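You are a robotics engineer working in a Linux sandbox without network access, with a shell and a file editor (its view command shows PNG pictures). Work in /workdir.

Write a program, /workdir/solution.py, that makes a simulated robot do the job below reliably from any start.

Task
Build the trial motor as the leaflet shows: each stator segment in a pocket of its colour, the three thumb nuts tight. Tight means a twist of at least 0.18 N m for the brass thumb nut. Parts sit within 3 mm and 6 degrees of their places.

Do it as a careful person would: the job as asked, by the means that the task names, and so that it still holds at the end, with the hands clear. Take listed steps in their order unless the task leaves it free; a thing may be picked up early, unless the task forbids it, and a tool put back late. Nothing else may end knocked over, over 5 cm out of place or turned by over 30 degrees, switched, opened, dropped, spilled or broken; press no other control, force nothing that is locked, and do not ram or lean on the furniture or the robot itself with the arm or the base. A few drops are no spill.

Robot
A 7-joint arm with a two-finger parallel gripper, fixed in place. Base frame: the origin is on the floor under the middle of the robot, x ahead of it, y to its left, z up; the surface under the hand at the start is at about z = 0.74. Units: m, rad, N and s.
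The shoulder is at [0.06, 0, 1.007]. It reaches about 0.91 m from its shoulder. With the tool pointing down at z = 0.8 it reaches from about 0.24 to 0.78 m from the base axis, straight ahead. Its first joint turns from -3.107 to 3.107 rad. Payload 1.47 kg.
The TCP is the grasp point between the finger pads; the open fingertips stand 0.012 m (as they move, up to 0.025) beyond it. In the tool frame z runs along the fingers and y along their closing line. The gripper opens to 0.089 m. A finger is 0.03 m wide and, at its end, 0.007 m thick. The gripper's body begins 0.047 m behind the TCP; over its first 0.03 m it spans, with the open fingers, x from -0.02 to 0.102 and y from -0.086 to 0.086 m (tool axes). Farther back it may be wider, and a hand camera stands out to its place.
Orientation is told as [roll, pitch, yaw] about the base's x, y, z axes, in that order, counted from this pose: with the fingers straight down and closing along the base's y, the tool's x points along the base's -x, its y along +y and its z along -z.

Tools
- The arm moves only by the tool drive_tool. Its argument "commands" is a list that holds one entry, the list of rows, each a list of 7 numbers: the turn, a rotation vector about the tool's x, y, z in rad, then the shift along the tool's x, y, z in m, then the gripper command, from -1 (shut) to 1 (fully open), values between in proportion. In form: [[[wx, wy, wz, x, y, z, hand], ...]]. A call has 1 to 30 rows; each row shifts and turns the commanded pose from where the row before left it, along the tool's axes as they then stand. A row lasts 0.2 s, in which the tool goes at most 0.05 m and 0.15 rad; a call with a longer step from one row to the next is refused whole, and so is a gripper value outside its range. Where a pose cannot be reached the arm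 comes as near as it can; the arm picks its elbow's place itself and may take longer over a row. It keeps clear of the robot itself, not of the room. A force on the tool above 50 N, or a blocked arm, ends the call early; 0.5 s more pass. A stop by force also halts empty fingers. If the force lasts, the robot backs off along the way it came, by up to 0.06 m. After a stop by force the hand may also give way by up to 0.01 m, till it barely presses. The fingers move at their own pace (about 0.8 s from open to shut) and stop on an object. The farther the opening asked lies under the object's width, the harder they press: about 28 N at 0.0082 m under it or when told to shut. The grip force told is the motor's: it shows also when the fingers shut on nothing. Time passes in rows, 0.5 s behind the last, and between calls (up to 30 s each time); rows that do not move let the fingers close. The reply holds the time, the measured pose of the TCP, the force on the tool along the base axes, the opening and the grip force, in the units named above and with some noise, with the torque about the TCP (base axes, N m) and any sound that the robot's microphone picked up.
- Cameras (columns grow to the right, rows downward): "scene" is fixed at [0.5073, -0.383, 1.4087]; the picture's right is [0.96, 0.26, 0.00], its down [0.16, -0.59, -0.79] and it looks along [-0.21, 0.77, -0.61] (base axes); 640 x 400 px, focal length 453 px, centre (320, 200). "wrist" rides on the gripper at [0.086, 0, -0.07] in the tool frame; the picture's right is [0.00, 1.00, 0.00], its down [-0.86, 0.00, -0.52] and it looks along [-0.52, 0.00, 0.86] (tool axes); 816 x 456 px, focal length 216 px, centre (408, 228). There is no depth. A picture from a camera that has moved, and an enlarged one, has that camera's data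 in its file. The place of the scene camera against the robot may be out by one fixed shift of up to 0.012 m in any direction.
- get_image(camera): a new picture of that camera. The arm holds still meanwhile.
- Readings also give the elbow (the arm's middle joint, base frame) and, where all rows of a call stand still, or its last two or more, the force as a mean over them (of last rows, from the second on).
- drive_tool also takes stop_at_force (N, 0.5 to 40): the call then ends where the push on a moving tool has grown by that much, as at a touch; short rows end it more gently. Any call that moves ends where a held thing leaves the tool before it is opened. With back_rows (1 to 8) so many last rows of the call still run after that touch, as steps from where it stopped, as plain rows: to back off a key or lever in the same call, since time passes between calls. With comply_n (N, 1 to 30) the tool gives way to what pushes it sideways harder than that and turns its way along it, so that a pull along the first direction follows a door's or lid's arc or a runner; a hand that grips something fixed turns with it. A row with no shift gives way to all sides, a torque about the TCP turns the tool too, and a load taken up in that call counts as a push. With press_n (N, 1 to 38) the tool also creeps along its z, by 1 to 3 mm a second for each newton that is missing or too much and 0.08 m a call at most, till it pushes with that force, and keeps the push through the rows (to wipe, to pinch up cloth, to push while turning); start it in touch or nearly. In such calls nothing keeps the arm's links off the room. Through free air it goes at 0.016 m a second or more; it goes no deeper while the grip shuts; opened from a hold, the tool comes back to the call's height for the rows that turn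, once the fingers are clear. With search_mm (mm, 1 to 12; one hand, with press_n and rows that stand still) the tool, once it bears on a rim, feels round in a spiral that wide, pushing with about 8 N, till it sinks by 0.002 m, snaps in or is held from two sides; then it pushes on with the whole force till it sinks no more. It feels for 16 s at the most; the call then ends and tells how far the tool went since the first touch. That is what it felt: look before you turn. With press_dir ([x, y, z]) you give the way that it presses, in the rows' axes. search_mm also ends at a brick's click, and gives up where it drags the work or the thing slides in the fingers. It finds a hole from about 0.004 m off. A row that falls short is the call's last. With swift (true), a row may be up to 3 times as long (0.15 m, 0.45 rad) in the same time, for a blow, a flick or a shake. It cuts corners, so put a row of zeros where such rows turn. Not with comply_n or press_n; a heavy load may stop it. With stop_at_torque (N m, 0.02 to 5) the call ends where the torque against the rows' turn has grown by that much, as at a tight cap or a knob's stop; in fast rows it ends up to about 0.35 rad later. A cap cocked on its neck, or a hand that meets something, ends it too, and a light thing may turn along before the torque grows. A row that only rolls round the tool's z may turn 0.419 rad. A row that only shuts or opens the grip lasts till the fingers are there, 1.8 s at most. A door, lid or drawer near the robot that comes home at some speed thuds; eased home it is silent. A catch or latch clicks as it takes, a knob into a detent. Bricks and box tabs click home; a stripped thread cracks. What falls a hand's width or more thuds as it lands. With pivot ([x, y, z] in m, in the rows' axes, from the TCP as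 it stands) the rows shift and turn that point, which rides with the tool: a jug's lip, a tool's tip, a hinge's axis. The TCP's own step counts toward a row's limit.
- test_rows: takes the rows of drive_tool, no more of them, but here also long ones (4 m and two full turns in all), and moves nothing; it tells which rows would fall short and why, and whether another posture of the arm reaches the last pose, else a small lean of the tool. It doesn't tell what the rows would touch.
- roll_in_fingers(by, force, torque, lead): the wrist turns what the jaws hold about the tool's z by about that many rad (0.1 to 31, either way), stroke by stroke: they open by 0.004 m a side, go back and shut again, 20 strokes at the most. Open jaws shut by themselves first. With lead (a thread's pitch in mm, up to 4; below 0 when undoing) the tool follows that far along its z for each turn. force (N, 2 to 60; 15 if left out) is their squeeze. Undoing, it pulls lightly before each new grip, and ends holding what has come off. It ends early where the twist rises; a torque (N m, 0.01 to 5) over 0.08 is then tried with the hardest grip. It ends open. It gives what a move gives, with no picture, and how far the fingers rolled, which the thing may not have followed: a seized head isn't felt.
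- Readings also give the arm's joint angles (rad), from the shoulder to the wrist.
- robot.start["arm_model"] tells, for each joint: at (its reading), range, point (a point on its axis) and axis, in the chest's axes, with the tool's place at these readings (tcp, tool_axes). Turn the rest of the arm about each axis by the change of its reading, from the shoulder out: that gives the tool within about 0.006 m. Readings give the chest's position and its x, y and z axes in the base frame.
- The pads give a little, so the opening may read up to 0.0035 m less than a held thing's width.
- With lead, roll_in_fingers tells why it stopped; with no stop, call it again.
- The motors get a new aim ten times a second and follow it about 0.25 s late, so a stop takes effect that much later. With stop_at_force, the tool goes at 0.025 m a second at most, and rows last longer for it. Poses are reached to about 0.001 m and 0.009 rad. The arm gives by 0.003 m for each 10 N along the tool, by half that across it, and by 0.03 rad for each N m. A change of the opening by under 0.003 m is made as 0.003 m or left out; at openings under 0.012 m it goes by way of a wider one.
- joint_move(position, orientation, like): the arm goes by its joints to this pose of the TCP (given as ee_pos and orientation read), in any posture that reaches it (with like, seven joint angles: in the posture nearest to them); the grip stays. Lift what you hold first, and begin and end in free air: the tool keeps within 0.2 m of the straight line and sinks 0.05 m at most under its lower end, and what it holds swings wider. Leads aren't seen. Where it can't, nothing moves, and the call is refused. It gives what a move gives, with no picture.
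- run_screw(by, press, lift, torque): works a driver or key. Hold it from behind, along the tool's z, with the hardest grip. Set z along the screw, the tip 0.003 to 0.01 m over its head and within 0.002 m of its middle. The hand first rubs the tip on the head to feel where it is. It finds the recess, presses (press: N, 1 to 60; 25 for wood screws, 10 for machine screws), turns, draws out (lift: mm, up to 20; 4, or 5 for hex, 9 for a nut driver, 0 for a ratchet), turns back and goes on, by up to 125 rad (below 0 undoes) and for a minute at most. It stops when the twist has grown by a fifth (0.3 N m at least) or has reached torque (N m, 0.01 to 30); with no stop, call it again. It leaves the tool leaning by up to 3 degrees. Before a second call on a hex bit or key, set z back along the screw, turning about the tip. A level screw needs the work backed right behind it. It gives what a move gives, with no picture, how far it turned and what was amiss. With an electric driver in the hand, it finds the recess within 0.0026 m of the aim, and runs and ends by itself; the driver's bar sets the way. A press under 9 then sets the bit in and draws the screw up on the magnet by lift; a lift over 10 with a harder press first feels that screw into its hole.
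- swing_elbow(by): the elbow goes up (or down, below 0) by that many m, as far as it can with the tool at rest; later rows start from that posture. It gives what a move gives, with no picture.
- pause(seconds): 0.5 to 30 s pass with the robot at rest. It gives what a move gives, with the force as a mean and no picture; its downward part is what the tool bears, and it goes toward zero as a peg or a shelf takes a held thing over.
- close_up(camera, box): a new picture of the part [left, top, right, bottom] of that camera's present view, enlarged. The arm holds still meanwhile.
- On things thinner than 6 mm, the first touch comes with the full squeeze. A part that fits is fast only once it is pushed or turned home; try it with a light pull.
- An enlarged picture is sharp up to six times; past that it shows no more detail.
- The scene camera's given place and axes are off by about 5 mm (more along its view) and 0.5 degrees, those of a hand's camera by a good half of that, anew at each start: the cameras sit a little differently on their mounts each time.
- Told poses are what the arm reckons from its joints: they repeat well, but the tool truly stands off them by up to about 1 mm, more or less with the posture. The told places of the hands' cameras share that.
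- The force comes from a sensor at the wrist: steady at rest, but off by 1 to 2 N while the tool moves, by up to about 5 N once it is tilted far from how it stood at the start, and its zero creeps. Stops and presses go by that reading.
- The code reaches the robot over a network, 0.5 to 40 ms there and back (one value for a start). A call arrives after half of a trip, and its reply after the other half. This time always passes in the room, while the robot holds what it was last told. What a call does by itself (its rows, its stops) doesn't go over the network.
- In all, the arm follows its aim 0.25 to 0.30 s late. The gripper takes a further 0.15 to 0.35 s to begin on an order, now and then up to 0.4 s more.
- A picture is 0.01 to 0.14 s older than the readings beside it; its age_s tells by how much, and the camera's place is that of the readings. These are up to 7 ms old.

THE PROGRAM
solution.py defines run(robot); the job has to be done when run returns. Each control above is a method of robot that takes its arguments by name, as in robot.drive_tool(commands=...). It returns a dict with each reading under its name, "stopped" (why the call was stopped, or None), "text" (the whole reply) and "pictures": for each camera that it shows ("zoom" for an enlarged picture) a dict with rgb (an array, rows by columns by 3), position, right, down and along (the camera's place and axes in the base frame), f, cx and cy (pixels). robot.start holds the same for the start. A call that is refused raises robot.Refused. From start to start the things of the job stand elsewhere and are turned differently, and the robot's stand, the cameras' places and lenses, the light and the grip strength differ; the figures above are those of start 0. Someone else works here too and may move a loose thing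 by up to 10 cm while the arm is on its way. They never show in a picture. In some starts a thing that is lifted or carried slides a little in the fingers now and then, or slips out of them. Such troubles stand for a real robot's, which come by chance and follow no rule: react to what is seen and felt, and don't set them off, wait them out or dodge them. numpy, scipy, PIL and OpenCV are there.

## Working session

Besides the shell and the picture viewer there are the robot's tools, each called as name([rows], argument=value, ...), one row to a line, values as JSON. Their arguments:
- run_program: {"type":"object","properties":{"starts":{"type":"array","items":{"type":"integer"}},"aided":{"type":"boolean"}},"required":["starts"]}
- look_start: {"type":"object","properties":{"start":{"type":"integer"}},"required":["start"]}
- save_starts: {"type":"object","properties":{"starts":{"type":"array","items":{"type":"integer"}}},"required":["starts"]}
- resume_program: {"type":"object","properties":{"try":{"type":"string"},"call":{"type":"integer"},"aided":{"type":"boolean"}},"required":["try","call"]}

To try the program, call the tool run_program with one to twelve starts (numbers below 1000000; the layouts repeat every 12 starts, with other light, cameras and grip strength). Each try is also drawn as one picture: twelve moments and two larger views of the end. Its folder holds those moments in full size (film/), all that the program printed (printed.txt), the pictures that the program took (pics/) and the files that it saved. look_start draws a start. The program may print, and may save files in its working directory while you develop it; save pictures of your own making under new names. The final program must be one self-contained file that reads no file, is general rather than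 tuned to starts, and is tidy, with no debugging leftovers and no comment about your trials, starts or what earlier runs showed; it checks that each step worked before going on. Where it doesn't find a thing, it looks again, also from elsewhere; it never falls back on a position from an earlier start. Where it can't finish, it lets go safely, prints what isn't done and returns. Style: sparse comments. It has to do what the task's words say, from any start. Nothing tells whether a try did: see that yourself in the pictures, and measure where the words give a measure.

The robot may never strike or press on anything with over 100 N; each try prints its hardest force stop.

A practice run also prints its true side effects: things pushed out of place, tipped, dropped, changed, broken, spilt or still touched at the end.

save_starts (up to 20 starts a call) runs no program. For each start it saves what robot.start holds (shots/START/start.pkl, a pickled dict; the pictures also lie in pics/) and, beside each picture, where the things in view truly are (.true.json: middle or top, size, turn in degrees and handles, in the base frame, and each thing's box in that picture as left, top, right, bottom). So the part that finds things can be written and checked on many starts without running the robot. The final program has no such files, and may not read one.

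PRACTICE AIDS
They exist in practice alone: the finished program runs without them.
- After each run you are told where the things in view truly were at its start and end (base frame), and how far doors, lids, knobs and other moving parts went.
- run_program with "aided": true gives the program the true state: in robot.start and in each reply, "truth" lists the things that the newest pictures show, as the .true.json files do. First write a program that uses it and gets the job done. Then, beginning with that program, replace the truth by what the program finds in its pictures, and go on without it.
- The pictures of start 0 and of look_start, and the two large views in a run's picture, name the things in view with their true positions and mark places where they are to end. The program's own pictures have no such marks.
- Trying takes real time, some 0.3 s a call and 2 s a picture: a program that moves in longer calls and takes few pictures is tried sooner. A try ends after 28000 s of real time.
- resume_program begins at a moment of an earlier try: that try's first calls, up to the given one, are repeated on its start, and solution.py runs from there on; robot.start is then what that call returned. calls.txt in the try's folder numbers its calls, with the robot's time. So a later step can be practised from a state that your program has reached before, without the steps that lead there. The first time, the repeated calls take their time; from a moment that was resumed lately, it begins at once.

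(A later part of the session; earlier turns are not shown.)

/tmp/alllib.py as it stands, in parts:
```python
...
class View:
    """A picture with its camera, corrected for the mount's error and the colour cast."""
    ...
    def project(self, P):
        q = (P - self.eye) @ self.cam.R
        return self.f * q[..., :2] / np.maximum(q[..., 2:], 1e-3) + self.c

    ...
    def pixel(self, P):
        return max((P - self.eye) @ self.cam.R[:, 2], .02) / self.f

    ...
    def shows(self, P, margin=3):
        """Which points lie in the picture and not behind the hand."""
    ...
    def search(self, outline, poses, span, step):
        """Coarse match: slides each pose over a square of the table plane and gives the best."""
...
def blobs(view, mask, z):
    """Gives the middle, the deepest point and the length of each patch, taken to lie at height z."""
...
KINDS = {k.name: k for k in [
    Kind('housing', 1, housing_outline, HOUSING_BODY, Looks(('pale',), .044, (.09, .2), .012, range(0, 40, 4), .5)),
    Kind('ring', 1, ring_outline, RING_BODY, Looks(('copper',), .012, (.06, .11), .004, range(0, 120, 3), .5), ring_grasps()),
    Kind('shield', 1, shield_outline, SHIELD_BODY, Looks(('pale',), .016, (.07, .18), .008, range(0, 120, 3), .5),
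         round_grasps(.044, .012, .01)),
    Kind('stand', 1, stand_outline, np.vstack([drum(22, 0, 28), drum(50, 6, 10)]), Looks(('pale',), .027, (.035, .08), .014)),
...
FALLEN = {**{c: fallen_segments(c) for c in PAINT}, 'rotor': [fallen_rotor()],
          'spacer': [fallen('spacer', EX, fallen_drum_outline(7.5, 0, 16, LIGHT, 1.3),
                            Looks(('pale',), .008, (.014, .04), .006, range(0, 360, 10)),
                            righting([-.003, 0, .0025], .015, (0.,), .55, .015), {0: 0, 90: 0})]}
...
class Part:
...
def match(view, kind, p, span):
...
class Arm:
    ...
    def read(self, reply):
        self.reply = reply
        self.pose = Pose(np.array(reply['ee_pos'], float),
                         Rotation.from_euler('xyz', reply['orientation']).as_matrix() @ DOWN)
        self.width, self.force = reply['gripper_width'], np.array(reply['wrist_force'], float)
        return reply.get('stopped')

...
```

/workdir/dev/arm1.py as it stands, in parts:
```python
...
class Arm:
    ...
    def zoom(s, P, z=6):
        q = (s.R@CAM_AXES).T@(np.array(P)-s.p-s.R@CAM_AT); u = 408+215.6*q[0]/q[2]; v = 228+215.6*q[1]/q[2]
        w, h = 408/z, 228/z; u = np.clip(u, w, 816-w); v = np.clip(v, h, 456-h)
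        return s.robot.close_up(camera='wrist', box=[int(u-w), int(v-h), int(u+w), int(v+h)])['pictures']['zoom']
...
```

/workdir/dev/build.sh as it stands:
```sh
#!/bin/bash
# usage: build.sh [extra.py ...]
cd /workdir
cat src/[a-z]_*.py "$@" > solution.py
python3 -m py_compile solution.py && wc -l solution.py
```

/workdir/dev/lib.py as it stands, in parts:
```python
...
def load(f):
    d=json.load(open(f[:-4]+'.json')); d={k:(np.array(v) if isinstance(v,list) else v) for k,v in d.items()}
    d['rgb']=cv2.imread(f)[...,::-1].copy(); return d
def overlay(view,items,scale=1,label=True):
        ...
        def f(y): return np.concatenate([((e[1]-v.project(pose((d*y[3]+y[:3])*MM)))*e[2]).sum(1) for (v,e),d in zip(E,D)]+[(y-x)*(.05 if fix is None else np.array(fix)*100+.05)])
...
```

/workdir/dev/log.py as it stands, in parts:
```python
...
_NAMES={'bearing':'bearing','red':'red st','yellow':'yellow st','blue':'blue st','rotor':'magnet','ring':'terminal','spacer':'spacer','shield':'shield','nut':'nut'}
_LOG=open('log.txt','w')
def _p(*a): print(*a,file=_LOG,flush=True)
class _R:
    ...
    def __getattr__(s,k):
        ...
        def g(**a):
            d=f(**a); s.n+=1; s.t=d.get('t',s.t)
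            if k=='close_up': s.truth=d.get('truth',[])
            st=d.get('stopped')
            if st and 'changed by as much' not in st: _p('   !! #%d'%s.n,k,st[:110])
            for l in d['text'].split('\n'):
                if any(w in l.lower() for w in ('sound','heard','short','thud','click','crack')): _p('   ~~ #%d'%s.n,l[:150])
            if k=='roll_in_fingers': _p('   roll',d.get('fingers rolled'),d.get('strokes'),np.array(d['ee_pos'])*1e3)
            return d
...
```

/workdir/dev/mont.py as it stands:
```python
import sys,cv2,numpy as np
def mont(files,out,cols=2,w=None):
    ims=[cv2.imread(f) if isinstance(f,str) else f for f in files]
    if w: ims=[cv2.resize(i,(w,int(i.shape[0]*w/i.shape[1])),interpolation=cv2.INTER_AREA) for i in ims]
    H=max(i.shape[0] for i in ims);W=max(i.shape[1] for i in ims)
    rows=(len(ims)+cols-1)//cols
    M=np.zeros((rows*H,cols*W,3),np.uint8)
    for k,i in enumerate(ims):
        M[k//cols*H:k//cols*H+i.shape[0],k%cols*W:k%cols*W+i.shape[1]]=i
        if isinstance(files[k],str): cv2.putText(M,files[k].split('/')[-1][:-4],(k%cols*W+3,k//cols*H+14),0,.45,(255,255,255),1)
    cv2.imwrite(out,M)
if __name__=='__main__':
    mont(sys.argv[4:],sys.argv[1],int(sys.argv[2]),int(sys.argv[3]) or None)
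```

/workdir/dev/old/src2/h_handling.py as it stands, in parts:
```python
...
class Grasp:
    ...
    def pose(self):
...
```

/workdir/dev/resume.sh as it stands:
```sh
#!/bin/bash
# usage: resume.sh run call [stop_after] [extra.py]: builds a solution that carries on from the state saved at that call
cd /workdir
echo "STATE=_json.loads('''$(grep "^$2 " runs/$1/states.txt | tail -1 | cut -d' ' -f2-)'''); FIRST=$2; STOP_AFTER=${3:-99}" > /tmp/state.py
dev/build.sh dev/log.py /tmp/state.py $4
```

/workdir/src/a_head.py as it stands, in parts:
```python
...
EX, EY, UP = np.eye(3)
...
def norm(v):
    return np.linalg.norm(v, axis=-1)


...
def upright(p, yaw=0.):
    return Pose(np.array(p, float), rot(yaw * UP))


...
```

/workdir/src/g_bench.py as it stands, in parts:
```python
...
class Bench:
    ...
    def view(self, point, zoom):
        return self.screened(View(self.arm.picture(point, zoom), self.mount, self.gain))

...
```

```bash
cd /workdir && echo == 1; tail -62 runs/021_start1/log.txt | cut -c1-220; echo == 11; grep -n -A28 -m1 -- '---- nut' runs/021_start11/log.txt | cut -c1-220
```

```text
== 1
#374 t638 notice spa90(648,-148) | 6
#374 t638 approach spa90(648,-148) lean 0.80 tw 1.9 cost 1.6 open 31 suits 0 rights () true-est [-0.2  1.5 -0.2] yaw 160.0 tilt 0
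#379 t645 take w14.7 F[0.5 0.6 0.2] q[-1.   0.2  1.9]
#386 t659 put_down spa100(706,-131) q[-0.  -0.1  0.1]
#388 t662 notice spa100(704,-132) | 6
#388 t662 approach spa100(704,-132) lean 0.00 tw 0.1 cost 0.0 open 31 suits 1 rights () true-est [ 0.3  1.4 -0.2] yaw -91.0 tilt 0
#392 t667 take w14.5 F[0.5 1.  0.3] q[ 0.1 -0.   0.1]
#394 t672 measure_load 0.98 d[-0.2  0.4 -0.1] r[0. 0. 0.] w14.5 true-est [-0.5  0.9  0. ] yaw -57.0 tilt 0
#396 t675 foot 78.0 F[0.7 0.8 0.3]
#399 t677 inspect spacer 0.83 high 1.5 true-est [-0.1 -0.  -0.2] yaw -56.0 tilt 0
#399 ---- shield
#401 t681 notice shi78(589,-12) | 5
#401 t681 approach shi78(589,-12) lean 0.00 tw 0.1 cost 0.0 open 60 suits 1 rights () true-est [-16.  -23.7  -0.1] yaw -162.0 tilt 0
#407 t689 take w43.5 F[ 0.6  0.6 -0.7] q[ 0.1 -0.1  0.1]
#409 t693 measure_load 0.81 d[-0.4 -0.2  0.1] r[-0.  -0.   0.4] w43.5 true-est [ 18.8 -21.3  -0.7] yaw -90.0 tilt 0
#411 t696 foot 93.8 F[0.8 0.8 0.5]
#414 t699 inspect shield 0.66 high 0.2 true-est [ 18.5 -21.5  -0.2] yaw -90.0 tilt 0
#414 ---- bearing
#416 t702 notice bea92(645,243) | 4
#416 t702 approach bea92(645,243) lean 0.00 tw -0.4 cost 0.0 open 48 suits 1 rights () true-est [-0.5  0.8 -0.2] yaw 135.0 tilt 0
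#420 t707 take w32.0 F[ 0.7  0.7 -0.2] q[ 0.2 -0.2 -0.3]
#422 t710 measure_load 0.97 d[-0.5  0.1  0.1] r[-0.  0.  0.] w32.0 true-est [0.1 0.6 0.4] yaw 134.0 tilt 0
#424 t713 foot 130.0 F[ 0.1  0.6 -1.5]
#432 t719 push left -0.6 F[ 0.1  0.5 -1.5] w31.5
   !! #445 drive_tool stopped in row 2: the held thing left the tool; the commanded pose is now the measured one
#445 t736 push left -1.5 F[-2.  -0.7 16.6] w17.5
#448 t740 press_home proud 17.4
#449 t740 inspect bearing 0.28 high 10.6 true-est [-0.2  1.3 16.8] yaw 132.0 tilt 1
#449 ---- nut
#451 t745 notice nut77(405,-280) | 3
#451 t745 approach nut77(405,-280) lean 0.00 tw -0.5 cost 0.0 open 42 suits 1 rights () 
#456 t752 take w26.5 F[ 0.6  0.9 -0.2] q[-0.2  0.1 -0.5]
#458 t757 measure_load 0.65 d[-0.5 -0.   0. ] r[-0.  0. -0.] w26.0 
#460 t759 foot 106.0 F[0.9 0.9 0.9]
   roll 13.003 6 [598.3 172.4 876.4]
   roll 13.003 6 [598.3 172.5 874.7]
   !! #466 roll_in_fingers the twist at the wrist rose to the torque asked for
   roll 11.519 6 [598.6 172.9 872.1]
#469 t917 inspect nut 0.93 high 0.7 
#469 ---- nut
#471 t920 notice nut77(515,-202) nut75(463,-137) | 2
#471 t920 approach nut75(463,-137) lean 0.00 tw 1.9 cost 0.0 open 42 suits 1 rights () 
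#477 t927 take w26.5 F[ 1.   0.8 -0.1] q[-0.6  0.3  1.6]
#479 t931 measure_load 0.77 d[ 0.2 -0.1  0.1] r[-0.  0.  0.] w26.5 
#481 t933 foot 105.8 F[1.2 1.  0.7]
   roll 13.003 5 [523.6  83.9 875.7]
   roll 13.003 5 [523.8  83.9 874. ]
   !! #486 roll_in_fingers the twist at the wrist rose to the torque asked for
   roll 11.013 6 [523.8  83.2 872.4]
#489 t1097 inspect nut 0.69 high -0.6 
#489 ---- nut
#491 t1100 notice nut74(515,-201) | 1
#491 t1100 approach nut74(515,-201) lean 0.00 tw 1.1 cost 0.0 open 42 suits 1 rights () 
#499 t1109 take w26.5 F[0.6 1.  0. ] q[-0.2  0.2  1. ]
#501 t1114 measure_load 0.73 d[-0.5  0.7  0.1] r[ 0.  0. -0.] w26.5 
#503 t1116 foot 105.4 F[0.1 0.8 1. ]
   roll 13.003 5 [483.9 192.1 874.8]
   roll 13.003 5 [484.1 192.5 873.9]
   !! #507 roll_in_fingers the twist at the wrist rose to the torque asked for
   roll 11.99 6 [483.7 192.6 872.7]
#510 t1279 inspect nut 0.83 high 0.1 
cpu 65
== 11
151:#423 ---- nut
152-#425 t663 notice nut75(730,-1) | 3
153-#425 t663 approach nut75(730,-1) lean 0.00 tw -1.6 cost 0.0 open 42 suits 1 rights () 
154-#430 t669 take w26.2 F[-0.3 -0.2 -1.2] q[-0.1  0.1 -1.6]
155-#432 t674 measure_load 0.79 d[ 0.6 -0.5  0. ] r[-0. -0. -0.] w26.2 
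156-#434 t676 foot 105.7 F[ 1.2  0.6 -4.3]
157-   roll 13.003 5 [451.9 358.9 881.8]
158-   roll 13.003 5 [451.7 359.  880.3]
159-   roll 13.003 6 [452.2 359.  878.2]
160-   !! #443 roll_in_fingers the grip shut on nothing
161-   roll 0.0 0 [451.1 358.6 880.5]
162-   !! #444 roll_in_fingers the jaws are shut, and hold nothing
163-   roll 0.0 0 [451.2 358.6 880.5]
164-   !! #445 roll_in_fingers the jaws are shut, and hold nothing
165-   roll 0.0 0 [451.2 358.6 880.5]
166-#445 t840 tighten RAISES the nut does not get tight [451.2 358.6 880.5] w0.0
167-#446 ---- nut
168-#448 t846 notice nut74(552,82) nut70(577,142) | 2
169-#448 t846 approach nut74(552,82) lean 0.00 tw -0.3 cost 0.0 open 42 suits 1 rights () 
170-#453 t852 take w26.2 F[-0.9 -0.2 -1.6] q[ 0.1 -0.1 -0.3]
171-#455 t857 measure_load 0.77 d[ 0.5 -0.1 -0. ] r[-0. -0.  0.] w26.2 
172-#458 t860 foot 105.5 F[-0.9  0.   0.1]
173-   roll 13.003 6 [442.1 474.4 876.2]
174-   roll 13.003 6 [442.1 474.4 875.2]
175-   roll 13.003 6 [442.3 474.2 872.8]
176-   !! #465 roll_in_fingers the twist at the wrist rose to the torque asked for
177-   roll 0.541 2 [439.9 473.4 872.6]
178-#468 t1035 inspect nut 0.74 high -0.5 
179-#468 ---- nut
```

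```bash
cd /workdir && echo == 0; grep -n -A22 -m1 -- '---- rotor' runs/021_start0/log.txt | cut -c1-260; head -4 runs/021_start0/log.txt | cut -c1-700; echo == 8;  head -4 runs/021_start8/log.txt | cut -c1-700; tail -14 runs/021_start8/log.txt | cut -c1-220
```

```text
== 0
83:#234 ---- rotor
84-#252 t419 take_stock 10 shi81(498,377) rin100(349,264) rot/0/56(241,-92) bea100(236,366) nut88(565,-30) nut85(515,150) nut96(584,149) spa100(421,97) spa100(615,98) spa100(462,161) sta100(607,261) leaflet [407.4 696.8 740.2]
85-#254 t431 notice  | 10
86-#256 t435 notice  | 9
87-#259 t444 notice  | 9
88-   ~~ #268 out of reach, approached as far as the arm can: row 6 (row 6: joint 1 at its end (1 is at the shoulder); short by 0.025 m and 0.035 rad)
89-#268 t459 approach RAISES the arm was stopped: the arm fell short [ 509.   395.4 1009.9] w88.8
90-#269 ---- rotor
91-#287 t489 take_stock 9 shi85(498,378) rin100(349,265) bea100(236,366) nut92(515,151) nut85(566,-30) nut92(584,149) spa100(462,161) spa100(421,97) spa100(615,98) sta100(608,261) leaflet [407.4 696.8 740.2]
92-#303 t516 take_stock 9 shi75(498,378) rin100(349,265) bea100(235,367) nut85(515,151) nut77(584,149) nut83(566,-30) spa100(615,98) spa100(462,161) spa100(421,98) sta100(607,261) leaflet [407.4 696.8 740.2]
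93-#320 t548 take_stock 10 shi84(498,377) rin100(349,264) rot/0/53(237,-90) bea100(236,366) nut100(565,-30) nut96(584,149) nut92(514,151) spa100(420,97) spa100(615,98) spa100(462,161) sta100(607,261) leaflet [407.4 696.8 740.2]
94-#322 t558 notice  | 10
95-#324 t562 notice  | 9
96-#327 t572 notice  | 9
97-   ~~ #336 out of reach, approached as far as the arm can: row 6 (row 6: joint 1 at its end (1 is at the shoulder); short by 0.03 m and 0.052 rad)
98-#336 t586 approach RAISES the arm was stopped: the arm fell short [ 514.1  392.8 1011.7] w88.8
99-#337 ---- rotor
100-#355 t616 take_stock 10 shi86(498,378) rin100(349,265) rot100(628,213) bea100(236,366) nut94(515,151) nut94(584,149) nut81(566,-30) spa100(462,161) spa100(421,97) spa100(615,98) sta100(607,261) leaflet [407.4 696.8 740.2]
101-#357 t626 notice nut77(584,150) nut75(515,151) spa97(615,98) | 10
102-#359 t629 notice shi76(498,377) nut83(515,151) nut83(584,149) spa100(462,161) spa100(615,98) | 9
103-#362 t637 notice nut85(515,150) nut79(584,149) spa100(615,98) spa100(462,161) | 9
104-#379 t666 take_stock 9 shi79(498,378) rin100(349,265) bea100(235,367) nut85(515,151) nut83(566,-30) nut77(584,150) spa100(615,98) spa100(462,162) spa100(421,98) sta100(607,262) leaflet [407.4 696.8 740.2]
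105-#396 t696 take_stock 10 shi82(498,377) rin100(349,264) rot/0/57(240,-92) bea100(236,366) nut100(565,-30) nut94(584,149) nut90(515,150) spa96(420,97) spa100(615,98) spa100(462,161) sta100(607,261) leaflet [407.4 696.8 740.2]
#31 t71 touch 784.2 expected 784.1
#31 t71 measure_housing mount [ 3.  -1.8  3.2 -0.7  3.6 -0.8] H [307.3 449.1 740.2] 5.0 studs 65.0 plate 45.0 brybrybry CAL=[0.00299, -0.00177, 0.00323, -0.0007, 0.00365, -0.00082, 0.30733, 0.44909, 0.74019, 0.0865, 0.98684, 1.05469, 1.11765]
#31 t71 take_stock 19 shi78(498,378) rin100(349,265) rot/0/52(208,724) red100(90,533) red89(213,608) yel91(124,451) blu97(-51,566) blu92(52,684) red76(449,518) blu66(125,668) yel58(349,635) bea100(19,504) bea100(236,367) nut96(585,150) nut79(566,-30) nut81(515,151) spa100(615,98) spa100(463,161) spa100(421,98) sta100(608,262) leaflet [407.4 696.8 740.2]
#31 ---- bearing
== 8
#31 t67 touch 783.9 expected 783.9
#31 t67 measure_housing mount [ 0.  -1.9  0.9  4.8 -2.9  5.7] H [534.4 150.5 739.9] -0.3 studs 19.7 plate 0.0 rybrybryb CAL=[2e-05, -0.00189, 0.00091, 0.00476, -0.00286, 0.00572, 0.53443, 0.15048, 0.73989, -0.00468, 1.10294, 1.04651, 1.02151]
#31 t67 take_stock 19 shi93(643,-29) rin100(452,-122) rot100(365,47) red98(506,294) yel88(411,446) yel77(392,515) red85(389,239) red79(397,362) blu88(328,267) blu79(700,511) yel65(615,442) bea100(577,366) bea93(690,343) nut85(669,-167) nut85(362,-115) nut75(359,-259) spa100(670,-276) spa100(538,-227) spa62(-280,665) sta100(615,-195) leaflet [767.4 245.  739.9]
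#31 ---- bearing
#324 t540 approach RAISES the spacer is out of reach [523.   84.4 929.2] w24.4
#325 ---- spacer
#325 t541 approach RAISES the spacer is out of reach [523.   84.4 929.1] w24.4
#326 ---- spacer
#326 t542 approach RAISES the spacer is out of reach [523.   84.4 929.1] w24.4
#327 ---- spacer
#327 t543 approach RAISES the spacer is out of reach [523.   84.4 929.1] w24.4
#328 ---- spacer
#328 t544 approach RAISES the spacer is out of reach [523.   84.4 929.1] w24.4
#329 ---- spacer
#329 t545 approach RAISES the spacer is out of reach [523.   84.4 929.1] w24.4
#330 ---- spacer
#330 t546 approach RAISES the spacer is out of reach [523.   84.4 929.1] w24.4
cpu 53
```

```bash
cd /workdir && sed -n 1,8p runs/021_start5/log.txt | cut -c1-600; grep -n -A14 -m1 -- '---- rotor' runs/021_start5/log.txt | cut -c1-300; echo == 6; grep -n -B3 -A22 'left the fingers' runs/021_start6/log.txt | cut -c1-230 | tail -75; ls runs/021_start5/ runs/021_start5/film
```

```text
#31 t71 touch 784.2 expected 784.1
#31 t71 measure_housing mount [ 0.7 -0.8  4.7 -3.  -4.7  3.9] H [449.6 449.6 740.2] 4.9 studs 64.9 plate 45.0 brybrybry CAL=[0.00074, -0.00078, 0.00466, -0.00299, -0.00466, 0.00393, 0.44963, 0.44956, 0.74019, 0.08516, 1.01351, 1.0, 0.98958]
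#31 t71 take_stock 19 shi88(703,342) rin100(550,209) red98(350,386) red96(291,510) yel98(324,721) red88(106,622) blu92(127,536) yel83(337,619) blu79(476,639) yel73(172,702) blu62(402,794) bea100(253,399) bea100(361,291) nut81(452,309) nut83(607,104) nut83(846,168) spa100(651,142) spa100(565,78) spa100(705,141) sta100(750,261) leaflet [687.5 587.5 740.2]
#31 ---- bearing
#33 t88 notice red100(350,386) bea93(253,399) | 19
#33 t88 approach bea93(253,399) lean 0.00 tw 0.4 cost 0.0 open 48 suits 1 rights () true-est [-0.9 -0.7 -0.2] yaw 95.0 tilt 0
#37 t93 take w32.0 F[ 0.   0.  -0.5] q[ 0.1 -0.   0.5]
#39 t97 measure_load 0.96 d[-0.2 -0.1  0.2] r[ 0.  0. -0.] w32.0 true-est [-0.2 -0.1 -0.2] yaw 56.0 tilt 0
89:#235 ---- rotor
90-#253 t406 take_stock 9 shi75(703,342) rin100(550,209) bea100(361,291) nut77(453,308) nut85(607,104) nut61(845,168) spa100(564,78) spa100(651,142) spa100(706,141) sta100(751,261) leaflet [687.5 587.5 740.2]
91-#269 t431 take_stock 10 shi92(703,343) rin100(550,209) rot/0/60(223,175) bea100(360,292) nut93(607,102) nut83(452,309) nut72(846,169) spa98(651,143) spa100(705,141) spa100(565,78) sta100(750,261) leaflet [687.5 587.5 740.2]
92-#271 t441 notice  | 10
93-#273 t445 notice bea77(363,291) | 9
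94-#276 t453 notice bea95(362,291) | 9
95-#293 t480 take_stock 8 shi72(704,342) rin100(551,208) bea100(362,291) nut88(453,308) nut92(606,103) spa100(565,77) spa100(652,142) spa100(706,140) sta100(751,260) leaflet [687.5 587.5 740.2]
96-#309 t507 take_stock 10 shi87(703,342) rin100(550,208) rot/0/62(852,195) bea97(361,291) nut94(845,168) nut92(452,308) nut77(606,104) spa100(651,142) spa100(706,141) spa100(565,78) sta100(750,261) leaflet [687.5 587.5 740.2]
97-#312 t522 notice rot/0/53(853,195) nut88(845,169) | 10
98-#312 t522 approach rot/0/53(853,195) lean 0.80 tw 0.9 cost 1.6 open 64 suits 0 rights () true-est [-0.9  0.  -0.1] yaw -125.0 tilt 90
99-#318 t532 take w47.2 F[-1.  -0.4 -5.7] q[-1.   0.4  1.1]
100-   ~~ #322 heard: thud
101-#323 t543 put_down rot/0/100(376,175) q[-0.9 -2.7  2.2]
102-#325 t547 notice bea88(362,291) | 10
103-#327 t554 notice rin98(551,208) bea93(362,291) nut74(453,309) | 10
== 6
runs/021_start5/:
calls.txt
film
film.png
log.txt
pics
printed.txt
solution.py
states.txt

runs/021_start5/film:
00_0s.png
01_50s.png
02_121s.png
03_187s.png
04_260s.png
05_363s.png
06_579s.png
07_795s.png
08_1003s.png
09_1174s.png
10_1449s.png
11_1638s.png
```

View /workdir/runs/021_start5/film.png

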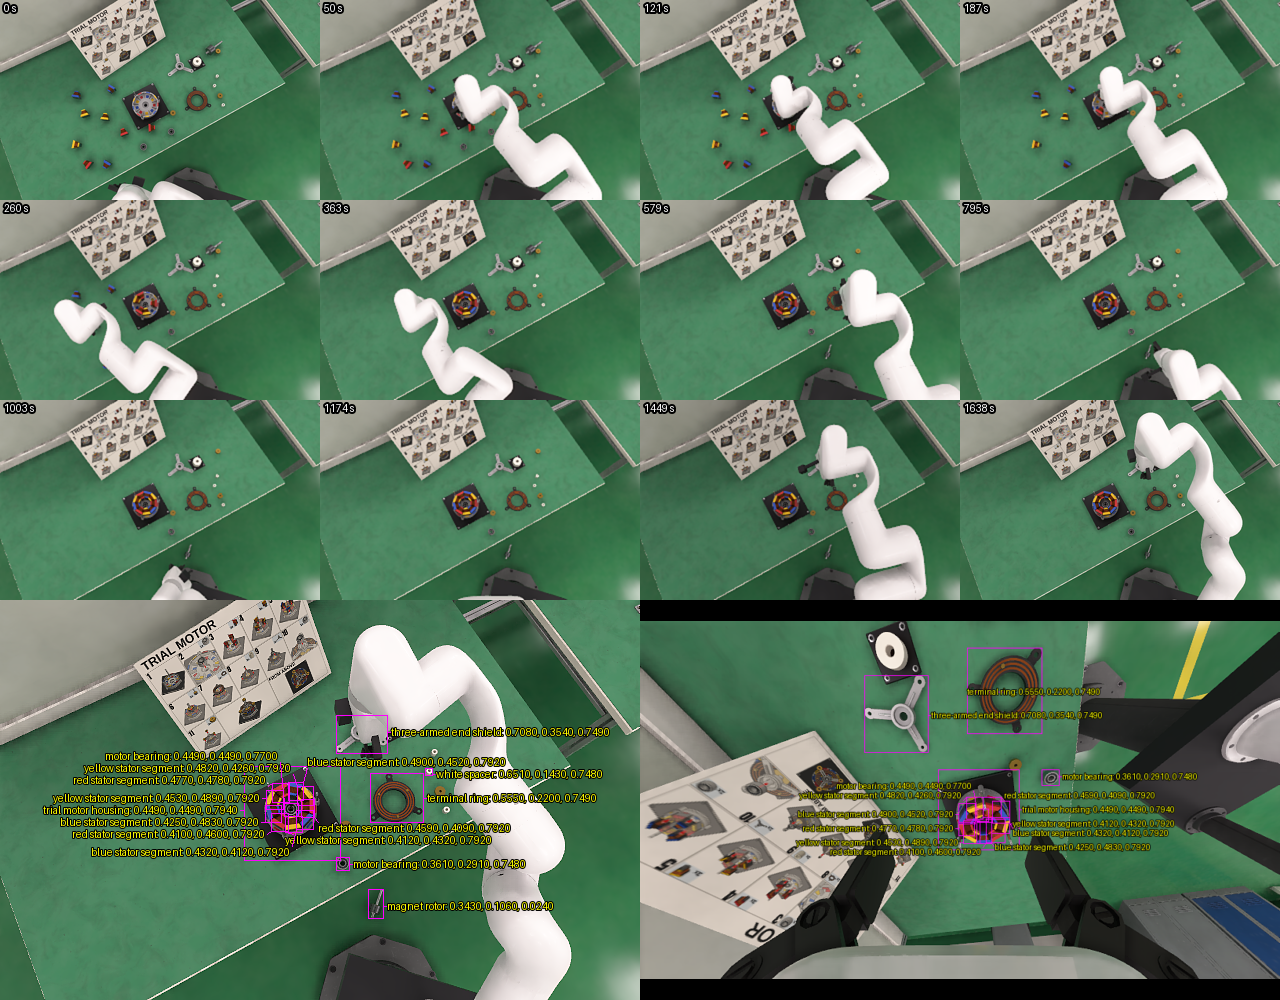

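```bash
cd /workdir && grep -n -B2 -A16 'left the' runs/021_start6/log.txt | cut -c1-230 | head -70; grep -n -A14 'left the' runs/021_start8/log.txt | cut -c1-200 | head -50
```

```text
79-#237 t416 approach yel71(252,572) lean 0.00 tw -0.1 cost 0.0 open 46 suits 1 rights () true-est [-0.6 -1.1  0.1] yaw 75.0 tilt 0
80-#241 t422 take w30.0 F[-0.1  0.6 -1.8] q[-0.5  0.4 -0.3]
81:   !! #242 drive_tool stopped in row 4: the held thing left the tool; the commanded pose is now the measured one
82-#245 t430 notice blu85(483,541) yel/3/74(267,523) blu57(441,586) bea100(159,528) | 14
83-#245 ---- yellow
84-#247 t439 notice yel/3/85(267,523) bea98(159,528) | 14
85-#247 t439 approach yel/3/85(267,523) lean 0.35 tw 0.9 cost 0.7 open 60 suits 0 rights () true-est [ 1.7  1.3 -5.5] yaw 17.0 tilt 90
86-#251 t447 take w43.9 F[ 0.2  0.5 -1.9] q[-0.8  0.2  0.9]
87-#255 t457 put_down yel/3/100(244,555) q[-0.1  0.5 -1. ]
88-#257 t462 notice yel/3/77(243,555) bea97(158,528) | 14
89-#257 t462 approach yel/3/77(243,555) lean 0.43 tw 1.1 cost 0.0 open 46 suits 0 rights (1.05,) true-est [ 0.2  2.9 -5.6] yaw 102.0 tilt 90
90-#262 t470 take w30.0 F[-0.1  0.4 -2.1] q[-0.4  0.4  0.9]
91-#267 t481 put_down yel100(240,554) q[ 0.6  0.2 -0.5]
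92-#269 t485 notice yel89(241,554) bea95(159,528) | 14
93-#269 t485 approach yel89(241,554) lean 0.00 tw -0.0 cost 0.0 open 46 suits 1 rights () true-est [ 0.3  0.7 -0. ] yaw -108.0 tilt 0
94-#275 t492 take w30.0 F[-0.1  0.6 -1.7] q[-0.6  0.4 -0.3]
95-#277 t498 measure_load 0.76 d[ 1.9  0.5 -0.1] r[ 0.  -0.1 -0.3] w30.0 true-est [0.8 1.3 0.1] yaw 115.0 tilt 0
96-#279 t502 foot 38.9 F[-0.1  0.4 -1.4]
97-#282 t504 inspect yellow 0.72 high 0.9 true-est [0.1 1.4 0.1] yaw 115.0 tilt 0
--
114-#315 t558 approach blu93(444,588) lean 0.00 tw 0.5 cost 0.0 open 46 suits 1 rights () true-est [ 0.5  0.5 -0. ] yaw 31.0 tilt 0
115-#322 t566 take w30.0 F[ 0.  -0.1 -1.6] q[ 0.  -0.   0.5]
116:   !! #323 drive_tool stopped in row 22: the held thing left the tool; the commanded pose is now the measured one
117-#326 t574 notice shi74(564,377) rin99(442,212) blu/4/75(261,248) | 12
118-#326 ---- blue
119-#328 t581 notice blu/4/79(261,249) | 12
120-#328 t581 approach blu/4/79(261,249) lean 0.43 tw -0.5 cost 0.0 open 46 suits 0 rights (1.05,) true-est [ 2.1  0.5 -5.6] yaw 164.0 tilt 90
121-#332 t589 take w30.0 F[ 0.1  0.2 -1.6] q[ 0.3  0.2 -0.7]
122-   ~~ #333 out of reach, approached as far as the arm can: row 21 (row 21: the arm would meet the robot's body; short by 0.023 m and 0.0 rad)
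123-#333 t595 put_down RAISES the arm was stopped: the arm fell short [287.2 276.9 842.1] w30.0
124-   ~~ #334 out of reach, approached as far as the arm can: row 5 (row 5: the arm would meet the robot's body; short by 0.016 m and 0.0 rad)
125-#334 t596 put_down RAISES the arm was stopped: the arm fell short [286.2 276.4 835.1] w30.0
126-   ~~ #335 out of reach, approached as far as the arm can: row 5 (row 5: the arm would meet the robot's body; short by 0.016 m and 0.0 rad)
127-#335 t598 put_down RAISES the arm was stopped: the arm fell short [286.6 276.6 831.3] w30.0
128-   ~~ #336 out of reach, approached as far as the arm can: row 5 (row 5: the arm would meet the robot's body; short by 0.017 m and 0.0 rad)
129-#336 t599 put_down RAISES the arm was stopped: the arm fell short [286.4 276.6 833.8] w30.0
130-   ~~ #337 out of reach, approached as far as the arm can: row 5 (row 5: the arm would meet the robot's body; short by 0.019 m and 0.0 rad)
131-#337 t601 put_down RAISES the arm was stopped: the arm fell short [286.5 276.3 837.7] w30.0
132-   ~~ #338 out of reach, approached as far as the arm can: row 5 (row 5: the arm would meet the robot's body; short by 0.019 m and 0.0 rad)
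53:   !! #148 drive_tool stopped in row 4: the held thing left the tool; the commanded pose is now the measured one
54-#151 t252 notice yel/4/80(599,488) blu71(599,292) blu70(699,511) bea86(689,343) | 14
55-#151 ---- yellow
56-#153 t261 notice yel/4/84(598,488) blu82(698,512) | 14
57-#153 t261 approach yel/4/84(598,488) lean 0.35 tw -0.3 cost 0.7 open 60 suits 0 rights () true-est [ 1.4  1.1 -5.5] yaw -123.0 tilt 90
58-#158 t269 take w44.0 F[ 0.1  0.4 -1.8] q[ 0.2 -0.1 -0.3]
59:   !! #159 drive_tool stopped in row 4: the held thing left the tool; the commanded pose is now the measured one
60:#159 t272 put_down RAISES the yellow has left the fingers [595.5 486.8 841.2] w33.7
61-#162 t279 notice blu68(699,511) blu67(599,292) yel/4/65(610,482) bea96(689,343) | 14
62-#162 ---- yellow
63-#164 t289 notice yel/4/82(609,483) blu71(698,511) | 14
64-#164 t289 approach yel/4/82(609,483) lean 0.35 tw 0.1 cost 0.7 open 60 suits 0 rights () true-est [ 2.3 -0.3 -5.5] yaw -145.0 tilt 90
65-#168 t297 take w44.0 F[ 0.2  0.4 -1.8] q[ 0.  -0.1  0.2]
66-#172 t308 put_down yel/4/100(545,408) q[-0.4 -0.1  1.7]
67-#174 t314 notice yel/4/67(544,409) | 14
68-#174 t314 approach yel/4/67(544,409) lean 0.43 tw -0.1 cost 0.0 open 46 suits 0 rights (1.05,) true-est [ 2.6 -1.6 -5.5] yaw 130.0 tilt 90
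69-#179 t322 take w29.9 F[-0.5  0.4 -2.1] q[ 0.2  0.2 -0.2]
70-#183 t331 put_down yel100(525,347) q[ 0.8  0.2 -0.6]
71-#185 t335 notice yel86(525,350) blu80(600,291) | 14
72-#185 t335 approach yel86(525,350) lean 0.00 tw 0.0 cost 0.0 open 46 suits 1 rights () true-est [ 0.3 -0.3 -0.1] yaw 36.0 tilt 0
73-#189 t340 take w29.9 F[ 0.1  0.7 -1.5] q[-0.7  0.5 -0.3]
74-#191 t345 measure_load 0.83 d[-0.3 -0.2 -0.1] r[-0.   0.   0.1] w29.9 true-est [-0.2 -0.4 -0.2] yaw -50.0 tilt 0
```

```bash
cd /workdir && sed -n 420,450p runs/021_start1/calls.txt | cut -c1-260; echo; sed -n 430,447p runs/021_start11/calls.txt | cut -c1-260
```

```text
420 707.1 s drive_tool
421 710.1 s drive_tool
422 710.1 s close_up
423 711.1 s drive_tool
424 712.8 s drive_tool
425 713.6 s drive_tool
426 714.3 s drive_tool
427 715.1 s drive_tool
428 715.8 s drive_tool
429 716.6 s drive_tool
430 717.3 s drive_tool
431 718.1 s drive_tool
432 719.2 s drive_tool
433 720.3 s drive_tool
434 721.5 s drive_tool
435 722.6 s drive_tool
436 723.7 s drive_tool
437 724.5 s drive_tool
438 725.2 s drive_tool
439 727.1 s drive_tool
440 728.6 s drive_tool
441 730.1 s drive_tool
442 731.6 s drive_tool
443 733.0 s drive_tool
444 734.8 s drive_tool
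445 736.3 s drive_tool
446 737.9 s drive_tool
447 738.8 s drive_tool
448 740.4 s drive_tool
449 740.4 s close_up
450 745.3 s drive_tool

430 669.0 s drive_tool
431 673.8 s drive_tool
432 673.8 s close_up
433 674.9 s drive_tool
434 676.1 s drive_tool
435 717.9 s roll_in_fingers
436 718.9 s drive_tool
437 770.3 s roll_in_fingers
438 771.2 s drive_tool
439 830.9 s roll_in_fingers
440 831.8 s drive_tool
441 832.8 s drive_tool
442 833.7 s drive_tool
443 836.2 s roll_in_fingers
444 838.3 s roll_in_fingers
445 840.3 s roll_in_fingers
446 841.7 s drive_tool
447 845.7 s drive_tool
```

```bash
cd /workdir && python3 - <<'E'
def sub(f,a,b):
    s=open(f).read(); assert s.count(a)==1,(f,a,s.count(a)); open(f,'w').write(s.replace(a,b))
sub('dev/log.py',"            st=d.get('stopped')\n","""            st=d.get('stopped')
            if k!='close_up' and 'ee_pos' in d: print('#%d %.1f %s'%(s.n,s.t,k[:5]),len(a.get('commands',[[]])[0]),np.array(d['ee_pos'])*1e3,np.degrees(d['orientation']),'F',np.array(d['wrist_force']),'T',np.array(d['ft_torque'])*100,'w%.1f g%.0f'%(d['gripper_width']*1e3,d['gripper_force']),'q',' '.join('%.2f'%x for x in d['joint angles']),(st or '')[:200],file=_TR,flush=True)
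""")
sub('dev/log.py',"_LOG=open('log.txt','w')","_LOG=open('log.txt','w'); _TR=open('trace.txt','w')")
E
dev/resume.sh 021_start1 414 17
```

```text
1642 solution.py
```

resume_program(try="021_start1", call=414, aided=true)

```text
start 1: the program ran to its end; ended at 742 s after 43 calls; force stops 0; side effects: none; picture: runs/022_start1/film.png
truly, at the start (base frame, m): trial motor housing middle [0.535, 0.15, 0.794], turned -90.0 degrees; red stator segment middle [0.42, 0.212, 0.762], turned -99.0 degrees; yellow stator segment middle [0.383, 0.305, 0.762], turned -13.0 degrees; blue stator segment middle [0.502, 0.421, 0.762], turned -105.0 degrees; red stator segment middle [0.569, 0.39, 0.762], turned 73.0 degrees; yellow stator segment middle [0.426, 0.424, 0.762], turned -61.0 degrees; blue stator segment middle [0.607, 0.588, 0.762], turned 0.0 degrees; red stator segment middle [0.411, 0.585, 0.762], turned -130.0 degrees; yellow stator segment middle [0.461, 0.318, 0.762], turned -121.0 degrees; blue stator segment middle [0.653, 0.437, 0.762], turned 59.0 degrees; motor bearing middle [0.645, 0.244, 0.748], turned 135.0 degrees; motor bearing middle [0.339, 0.195, 0.748], turned 38.0 degrees; magnet rotor middle [0.811, -0.165, 0.799], turned -84.0 degrees; terminal ring middle [0.392, 0.06, 0.749], turned 0.0 degrees; three-armed end shield middle [0.58, -0.021, 0.749], turned -162.0 degrees; white spacer middle [0.648, -0.147, 0.748], turned 160.0 degrees
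truly, at the end (base frame, m): trial motor housing middle [0.535, 0.15, 0.794], turned -90.0 degrees; red stator segment middle [0.576, 0.15, 0.792], turned -90.0 degrees; yellow stator segment middle [0.497, 0.163, 0.792], turned 70.0 degrees; blue stator segment middle [0.566, 0.123, 0.792], turned -130.0 degrees; red stator segment middle [0.515, 0.186, 0.792], turned 30.0 degrees; yellow stator segment middle [0.566, 0.176, 0.792], turned -49.0 degrees; blue stator segment middle [0.497, 0.136, 0.792], turned 110.0 degrees; yellow stator segment middle [0.542, 0.11, 0.792], turned -170.0 degrees; blue stator segment middle [0.542, 0.19, 0.792], turned -11.0 degrees; motor bearing middle [0.535, 0.15, 0.852], turned 135.0 degrees; magnet rotor middle [0.535, 0.15, 0.819], turned -62.0 degrees; terminal ring middle [0.541, 0.161, 0.822], turned 30.0 degrees; three-armed end shield middle [0.541, 0.138, 0.843], turned -90.0 degrees; white spacer middle [0.483, 0.193, 0.826], turned -56.0 degrees; white spacer middle [0.523, 0.084, 0.826], turned -73.0 degrees; brass thumb nut middle [0.515, -0.201, 0.748], turned 1.0 degrees
```

```bash
cd /workdir && cut -c1-170 runs/022_start1/trace.txt | sed 's/ q .*//' ; cat runs/022_start1/log.txt
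```

```text
#415 702.3 drive 10 [645.4 242.2 825.6] [  -0.1   -0.3 -135.9] F [0.6 0.8 0.5] T [-11.   7.   3.] w48.0 g0
#417 703.6 drive 3 [644.4 242.5 787.8] [  -0.1   -0.3 -135.1] F [0.8 0.8 0.6] T [-11.  10.   4.] w48.0 g0
#418 704.5 drive 2 [645.8 242.7 789.7] [   0.1    0.3 -135.1] F [0.7 0.7 0.6] T [-10.   9.   3.] w48.0 g0
#419 705.5 drive 2 [645.  243.6 788.2] [  -0.1   -0.3 -134.6] F [0.7 0.7 0.6] T [-10.   9.   3.] w48.0 g0
#420 706.4 drive 2 [645.8 243.2 789.4] [   0.1    0.3 -135.1] F [0.7 0.6 0.6] T [-10.   9.   3.] w48.0 g0
#421 707.6 drive 1 [645.7 242.5 775.1] [   0.1    0.3 -135.1] F [0.8 0.6 0.5] T [-8. 10.  3.] w48.0 g0
#422 709.5 drive 1 [645.6 242.5 775.1] [   0.1    0.3 -135.1] F [0.6 0.8 0.8] T [-9. 11.  3.] w32.0 g28
#423 710.4 drive 2 [645.7 242.3 790. ] [   0.1    0.3 -135.1] F [ 0.7  0.8 -0.1] T [-13.   8.   3.] w32.0 g28
#424 713.4 drive 12 [534.6 148.7 929.1] [  -0.2    0.2 -135.1] F [ 0.8  0.7 -0.2] T [-11.  11.   2.] w32.0 g28
#426 714.5 drive 2 [535.2 148.9 921.4] [  -0.2    0.2 -135.1] F [0.6 0.8 0. ] T [-13.   7.   4.] w32.0 g28
#427 716.1 drive 2 [536.2 148.9 908.2] [  -0.1    0.4 -135.2] F [0.  0.7 0.7] T [-10.  13.   4.] w32.0 g28
#428 716.8 drive 1 [535.5 148.9 908.2] [   0.2    0.7 -135.2] F [-0.6  0.   7.8] T [-9. 15.  3.] w32.0 g28
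#429 717.6 drive 1 [535.8 149.2 906.7] [   0.4    1.1 -135.1] F [-1.3  0.2 14.3] T [-13.   9.   2.] w32.0 g28
#430 718.3 drive 1 [535.4 149.6 903.3] [   0.5    1.3 -135.1] F [-0.9  1.3 18.4] T [-9. 13.  3.] w32.0 g28
#431 719.1 drive 1 [535.1 149.5 897.6] [   0.5    1.4 -135.1] F [ 0.6  2.2 18.1] T [-5.  8.  3.] w32.0 g28
#432 719.8 drive 1 [534.8 149.2 892.8] [   0.6    1.5 -135.1] F [ 1.   1.7 18.6] T [-9.  6.  3.] w32.0 g28
#433 720.6 drive 1 [534.6 149.3 886.2] [   0.6    1.5 -135.1] F [ 1.5  1.9 18.6] T [-11.   8.   4.] w31.5 g28
#434 721.3 drive 1 [534.8 149.  880.3] [   0.6    1.5 -135.1] F [ 1.5  1.9 18.1] T [-11.   7.   2.] w31.5 g28
#435 722.1 drive 1 [534.8 148.9 878.8] [   0.7    1.5 -135.1] F [ 1.2  2.  19. ] T [-11.  10.   3.] w31.5 g28
#436 723.0 drive 2 [535.2 148.9 878.8] [   0.     0.6 -135.2] F [0.5 0.9 1. ] T [-9.  2.  4.] w31.5 g27
#437 724.2 drive 1 [535.2 149.  878.8] [   0.3    0.1 -135.2] F [0.8 0.7 0.6] T [-11.  10.   3.] w41.5 g0
#438 725.3 drive 3 [534.7 148.7 914.4] [   0.3    0.2 -135.2] F [0.7 0.8 0.4] T [-13.   9.   2.] w41.5 g0
#439 726.7 drive 1 [534.7 148.6 914.3] [   0.3    0.2 -135.2] F [0.6 0.8 0.5] T [-13.   7.   2.] w14.5 g0
#440 727.7 drive 2 [534.7 148.6 911.8] [   0.3    0.1 -135.2] F [0.2 0.6 1.3] T [-13.   9.   2.] w14.5 g0
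#441 728.4 drive 1 [534.7 148.7 911.7] [   0.4    0.2 -135.2] F [-1.5 -0.7 10.1] T [-18.  24.   3.] w14.5 g0
#442 729.2 drive 1 [535.6 148.6 910.3] [   0.6    0.5 -135.2] F [-2.3 -1.  16.7] T [-16.  21.   4.] w14.5 g0
#443 729.9 drive 1 [535.5 148.6 910.2] [   0.8    1.  -135.2] F [-2.7 -1.2 23.5] T [-14.  23.   3.] w14.5 g0
#444 730.7 drive 1 [534.1 147.8 904.5] [   0.9    1.1 -135.2] F [-3.  -0.9 25.5] T [-16.  21.   3.] w14.7 g1
#445 731.5 drive 1 [533.7 148.1 899. ] [   1.     1.1 -135.2] F [-2.9 -1.8 25.9] T [-18.  22.   3.] w14.7 g0
#446 732.2 drive 1 [533.1 148.2 892.9] [   1.1    1.3 -135.2] F [-0.6 -0.6 25. ] T [-13.  13.   3.] w14.7 g1
#447 733.0 drive 1 [533.3 147.8 886.9] [   1.     1.2 -135.2] F [-1.2 -0.5 25.2] T [-11.  14.   3.] w14.7 g0
#448 733.7 drive 1 [533.5 147.8 885.6] [   1.     1.2 -135.1] F [-3.7 -1.1 30.7] T [-13.  27.   3.] w14.7 g1
#449 734.5 drive 1 [533.4 148.1 885.5] [   1.     1.2 -135.1] F [-5.1 -1.8 36.7] T [-22.  41.   2.] w15.2 g1
#450 735.2 drive 1 [533.5 148.3 885.4] [   1.     1.2 -135.1] F [-6.3 -1.4 41.4] T [-23.  51.   1.] w15.2 g2
#451 736.0 drive 1 [533.2 148.6 885.4] [   1.1    1.3 -135.1] F [-5.6 -1.8 42.7] T [-28.  52.   3.] w15.5 g3
#452 736.7 drive 1 [533.2 148.5 885.3] [   1.     1.4 -135.1] F [-3.8 -1.  43.3] T [-26.  49.   2.] w16.0 g4
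#453 738.1 drive 4 [534.7 148.6 885.4] [   0.1    0.1 -135.2] F [ 0.2 -0.2  3.7] T [-18.  15.   0.] w14.5 g0
#454 739.0 drive 2 [535.3 149.1 890. ] [   0.     0.2 -135.1] F [0.7 0.8 0.3] T [-12.   9.   3.] w14.5 g0
#455 740.1 drive 1 [534.9 148.9 885.4] [   0.     0.1 -135.1] F [0.6 0.5 1. ] T [-12.  11.   2.] w14.5 g0
#456 741.7 drive 5 [535.  148.7 945.1] [   0.     0.1 -135.1] F [0.6 0.8 0.4] T [-12.   8.   3.] w14.5 g0
#414 ---- bearing
#416 t702 notice bea90(645,243) | 4
#416 t702 approach bea90(645,243) lean 0.00 tw -0.4 cost 0.0 open 48 suits 1 rights () true-est [-0.2  1.  -0.2] yaw 135.0 tilt 0
#423 t710 take w32.0 F[ 0.7  0.8 -0.1] q[ 0.2 -0.2 -0.3]
#425 t713 measure_load 0.95 d[ 0.1 -0.   0.2] r[0. 0. 0.] w32.0 true-est [ 0.4  1.2 -0. ] yaw 135.0 tilt 0
#427 t716 foot 133.0 F[0.  0.7 0.7]
#436 t723 push left -0.9 F[0.5 0.9 1. ] w31.5
#453 t738 push left 1.9 F[ 0.2 -0.2  3.7] w14.5
#456 t742 press_home proud -0.0
#457 t742 inspect bearing 0.59 high 0.3 true-est [-0.2  1.3 -0.2] yaw 135.0 tilt 0
#457 ---- nut
cpu 1
```

```bash
cd /workdir && cat >> dev/lib.py <<'E'
import re
def cal(run):
    return np.array(json.loads(re.search(r'CAL=(\[.*\])',open(f'/workdir/runs/{run}/log.txt').read()).group(1)))
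def sweep_views(run,n=8,first=0):
    c=cal(run); fs=sorted(glob.glob(f'/workdir/runs/{run}/pics/*zoom.png'),key=lambda f:int(f.split('/')[-1].split('_')[0]))[first:first+n]
    return [View(load(f),c[:6],c[10:13]) for f in fs]
def crop(view,p,half=60,scale=3,items=()):
    im=overlay(view,items,scale,False); u=((view.project(np.array(p))+.5)*scale).astype(int); h=half*scale
    im=cv2.copyMakeBorder(im,h,h,h,h,cv2.BORDER_CONSTANT); u=np.clip(u,0,view.size*scale)
    return im[u[1]:u[1]+2*h,u[0]:u[0]+2*h]
def grid(ims,cols,out='/workdir/v/a.png'):
    ims=list(ims)+[np.zeros_like(ims[0])]*(-len(ims)%cols)
    cv2.imwrite(out,np.vstack([np.hstack(ims[i:i+cols]) for i in range(0,len(ims),cols)]))
E
cat > dev/t9.py <<'E'
from lib import *
run='021_start0'; p=np.array([.629,.214,.74])
ims=[]
for v in sweep_views(run):
    if v.shows(p+.05*UP,30):
        b=[(np.round(m*1e3),round(l*1e3)) for m,d,l in blobs(v,v.masks['yellow'],.79) if norm((m-p)[:2])<.05]
        m=match(v,KINDS['rotor'],p,.01); print(b,m.score,m.pose.p*1e3)
        ims+= [crop(v,p+.05*UP,60,2,[m])]
        v.img[v.masks['yellow']]=[255,0,255,0]; ims+=[crop(v,p+.05*UP,60,2)]
run='021_start5'; p=np.array([.853,.196,.74])
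for v in sweep_views(run):
    if v.shows(p+.02*UP,30):
        m=match(v,FALLEN['rotor'][0],p,.01); print(m.score,m.pose.p*1e3,np.degrees(m.pose.yaw))
        ims+= [crop(v,p+.02*UP,60,2,[m]),crop(v,p+.02*UP,60,2)]
grid(ims,4)
E
cd dev && python3 t9.py
```

```text
[(array([629., 214., 790.]), 45)] 0.896551724137931 [628.83 214.3  739.99]
[(array([628., 213., 790.]), 45)] 1.0 [628.77 214.03 739.99]
0.45161290322580644 [847.59 186.65 739.99] -34.684036335717465
```

View /workdir/v/a.png

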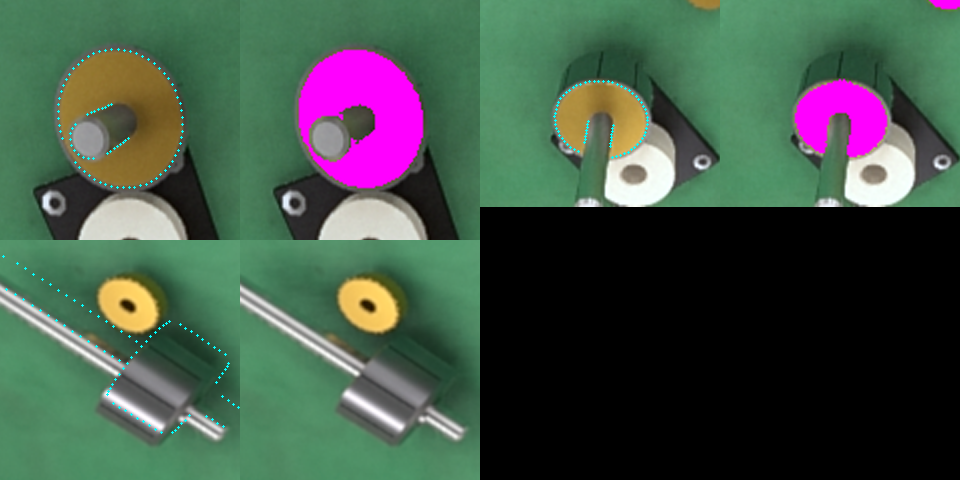

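```bash
cd /workdir && cat > dev/t9.py <<'E'
from lib import *
ims=[]
for run,p,yaw in (('021_start5',np.array([.853,.196,.74]),-125),('021_start6',np.array([.788,.199,.74]),-119)):
  for v in sweep_views(run,200)[:62]:
    if v.shows(p+.02*UP,50) and len(ims)<12:
        pose=upright(p,np.radians(yaw+270))
        s=v.pixel(p); sc=2
        im=crop(v,p+.02*UP,int(.075/s),sc,[Part(FALLEN['rotor'][0],pose)]); ims.append(cv2.resize(im,(320,320),interpolation=cv2.INTER_AREA)); print(run,(v.eye-p)*1e3)
grid(ims,4)
E
cd dev && python3 t9.py
```

```text
021_start5 [-227.57 -199.96  375.31]
021_start5 [-167.57 -191.1   375.4 ]
021_start6 [-163.22 -203.73  379.12]
```

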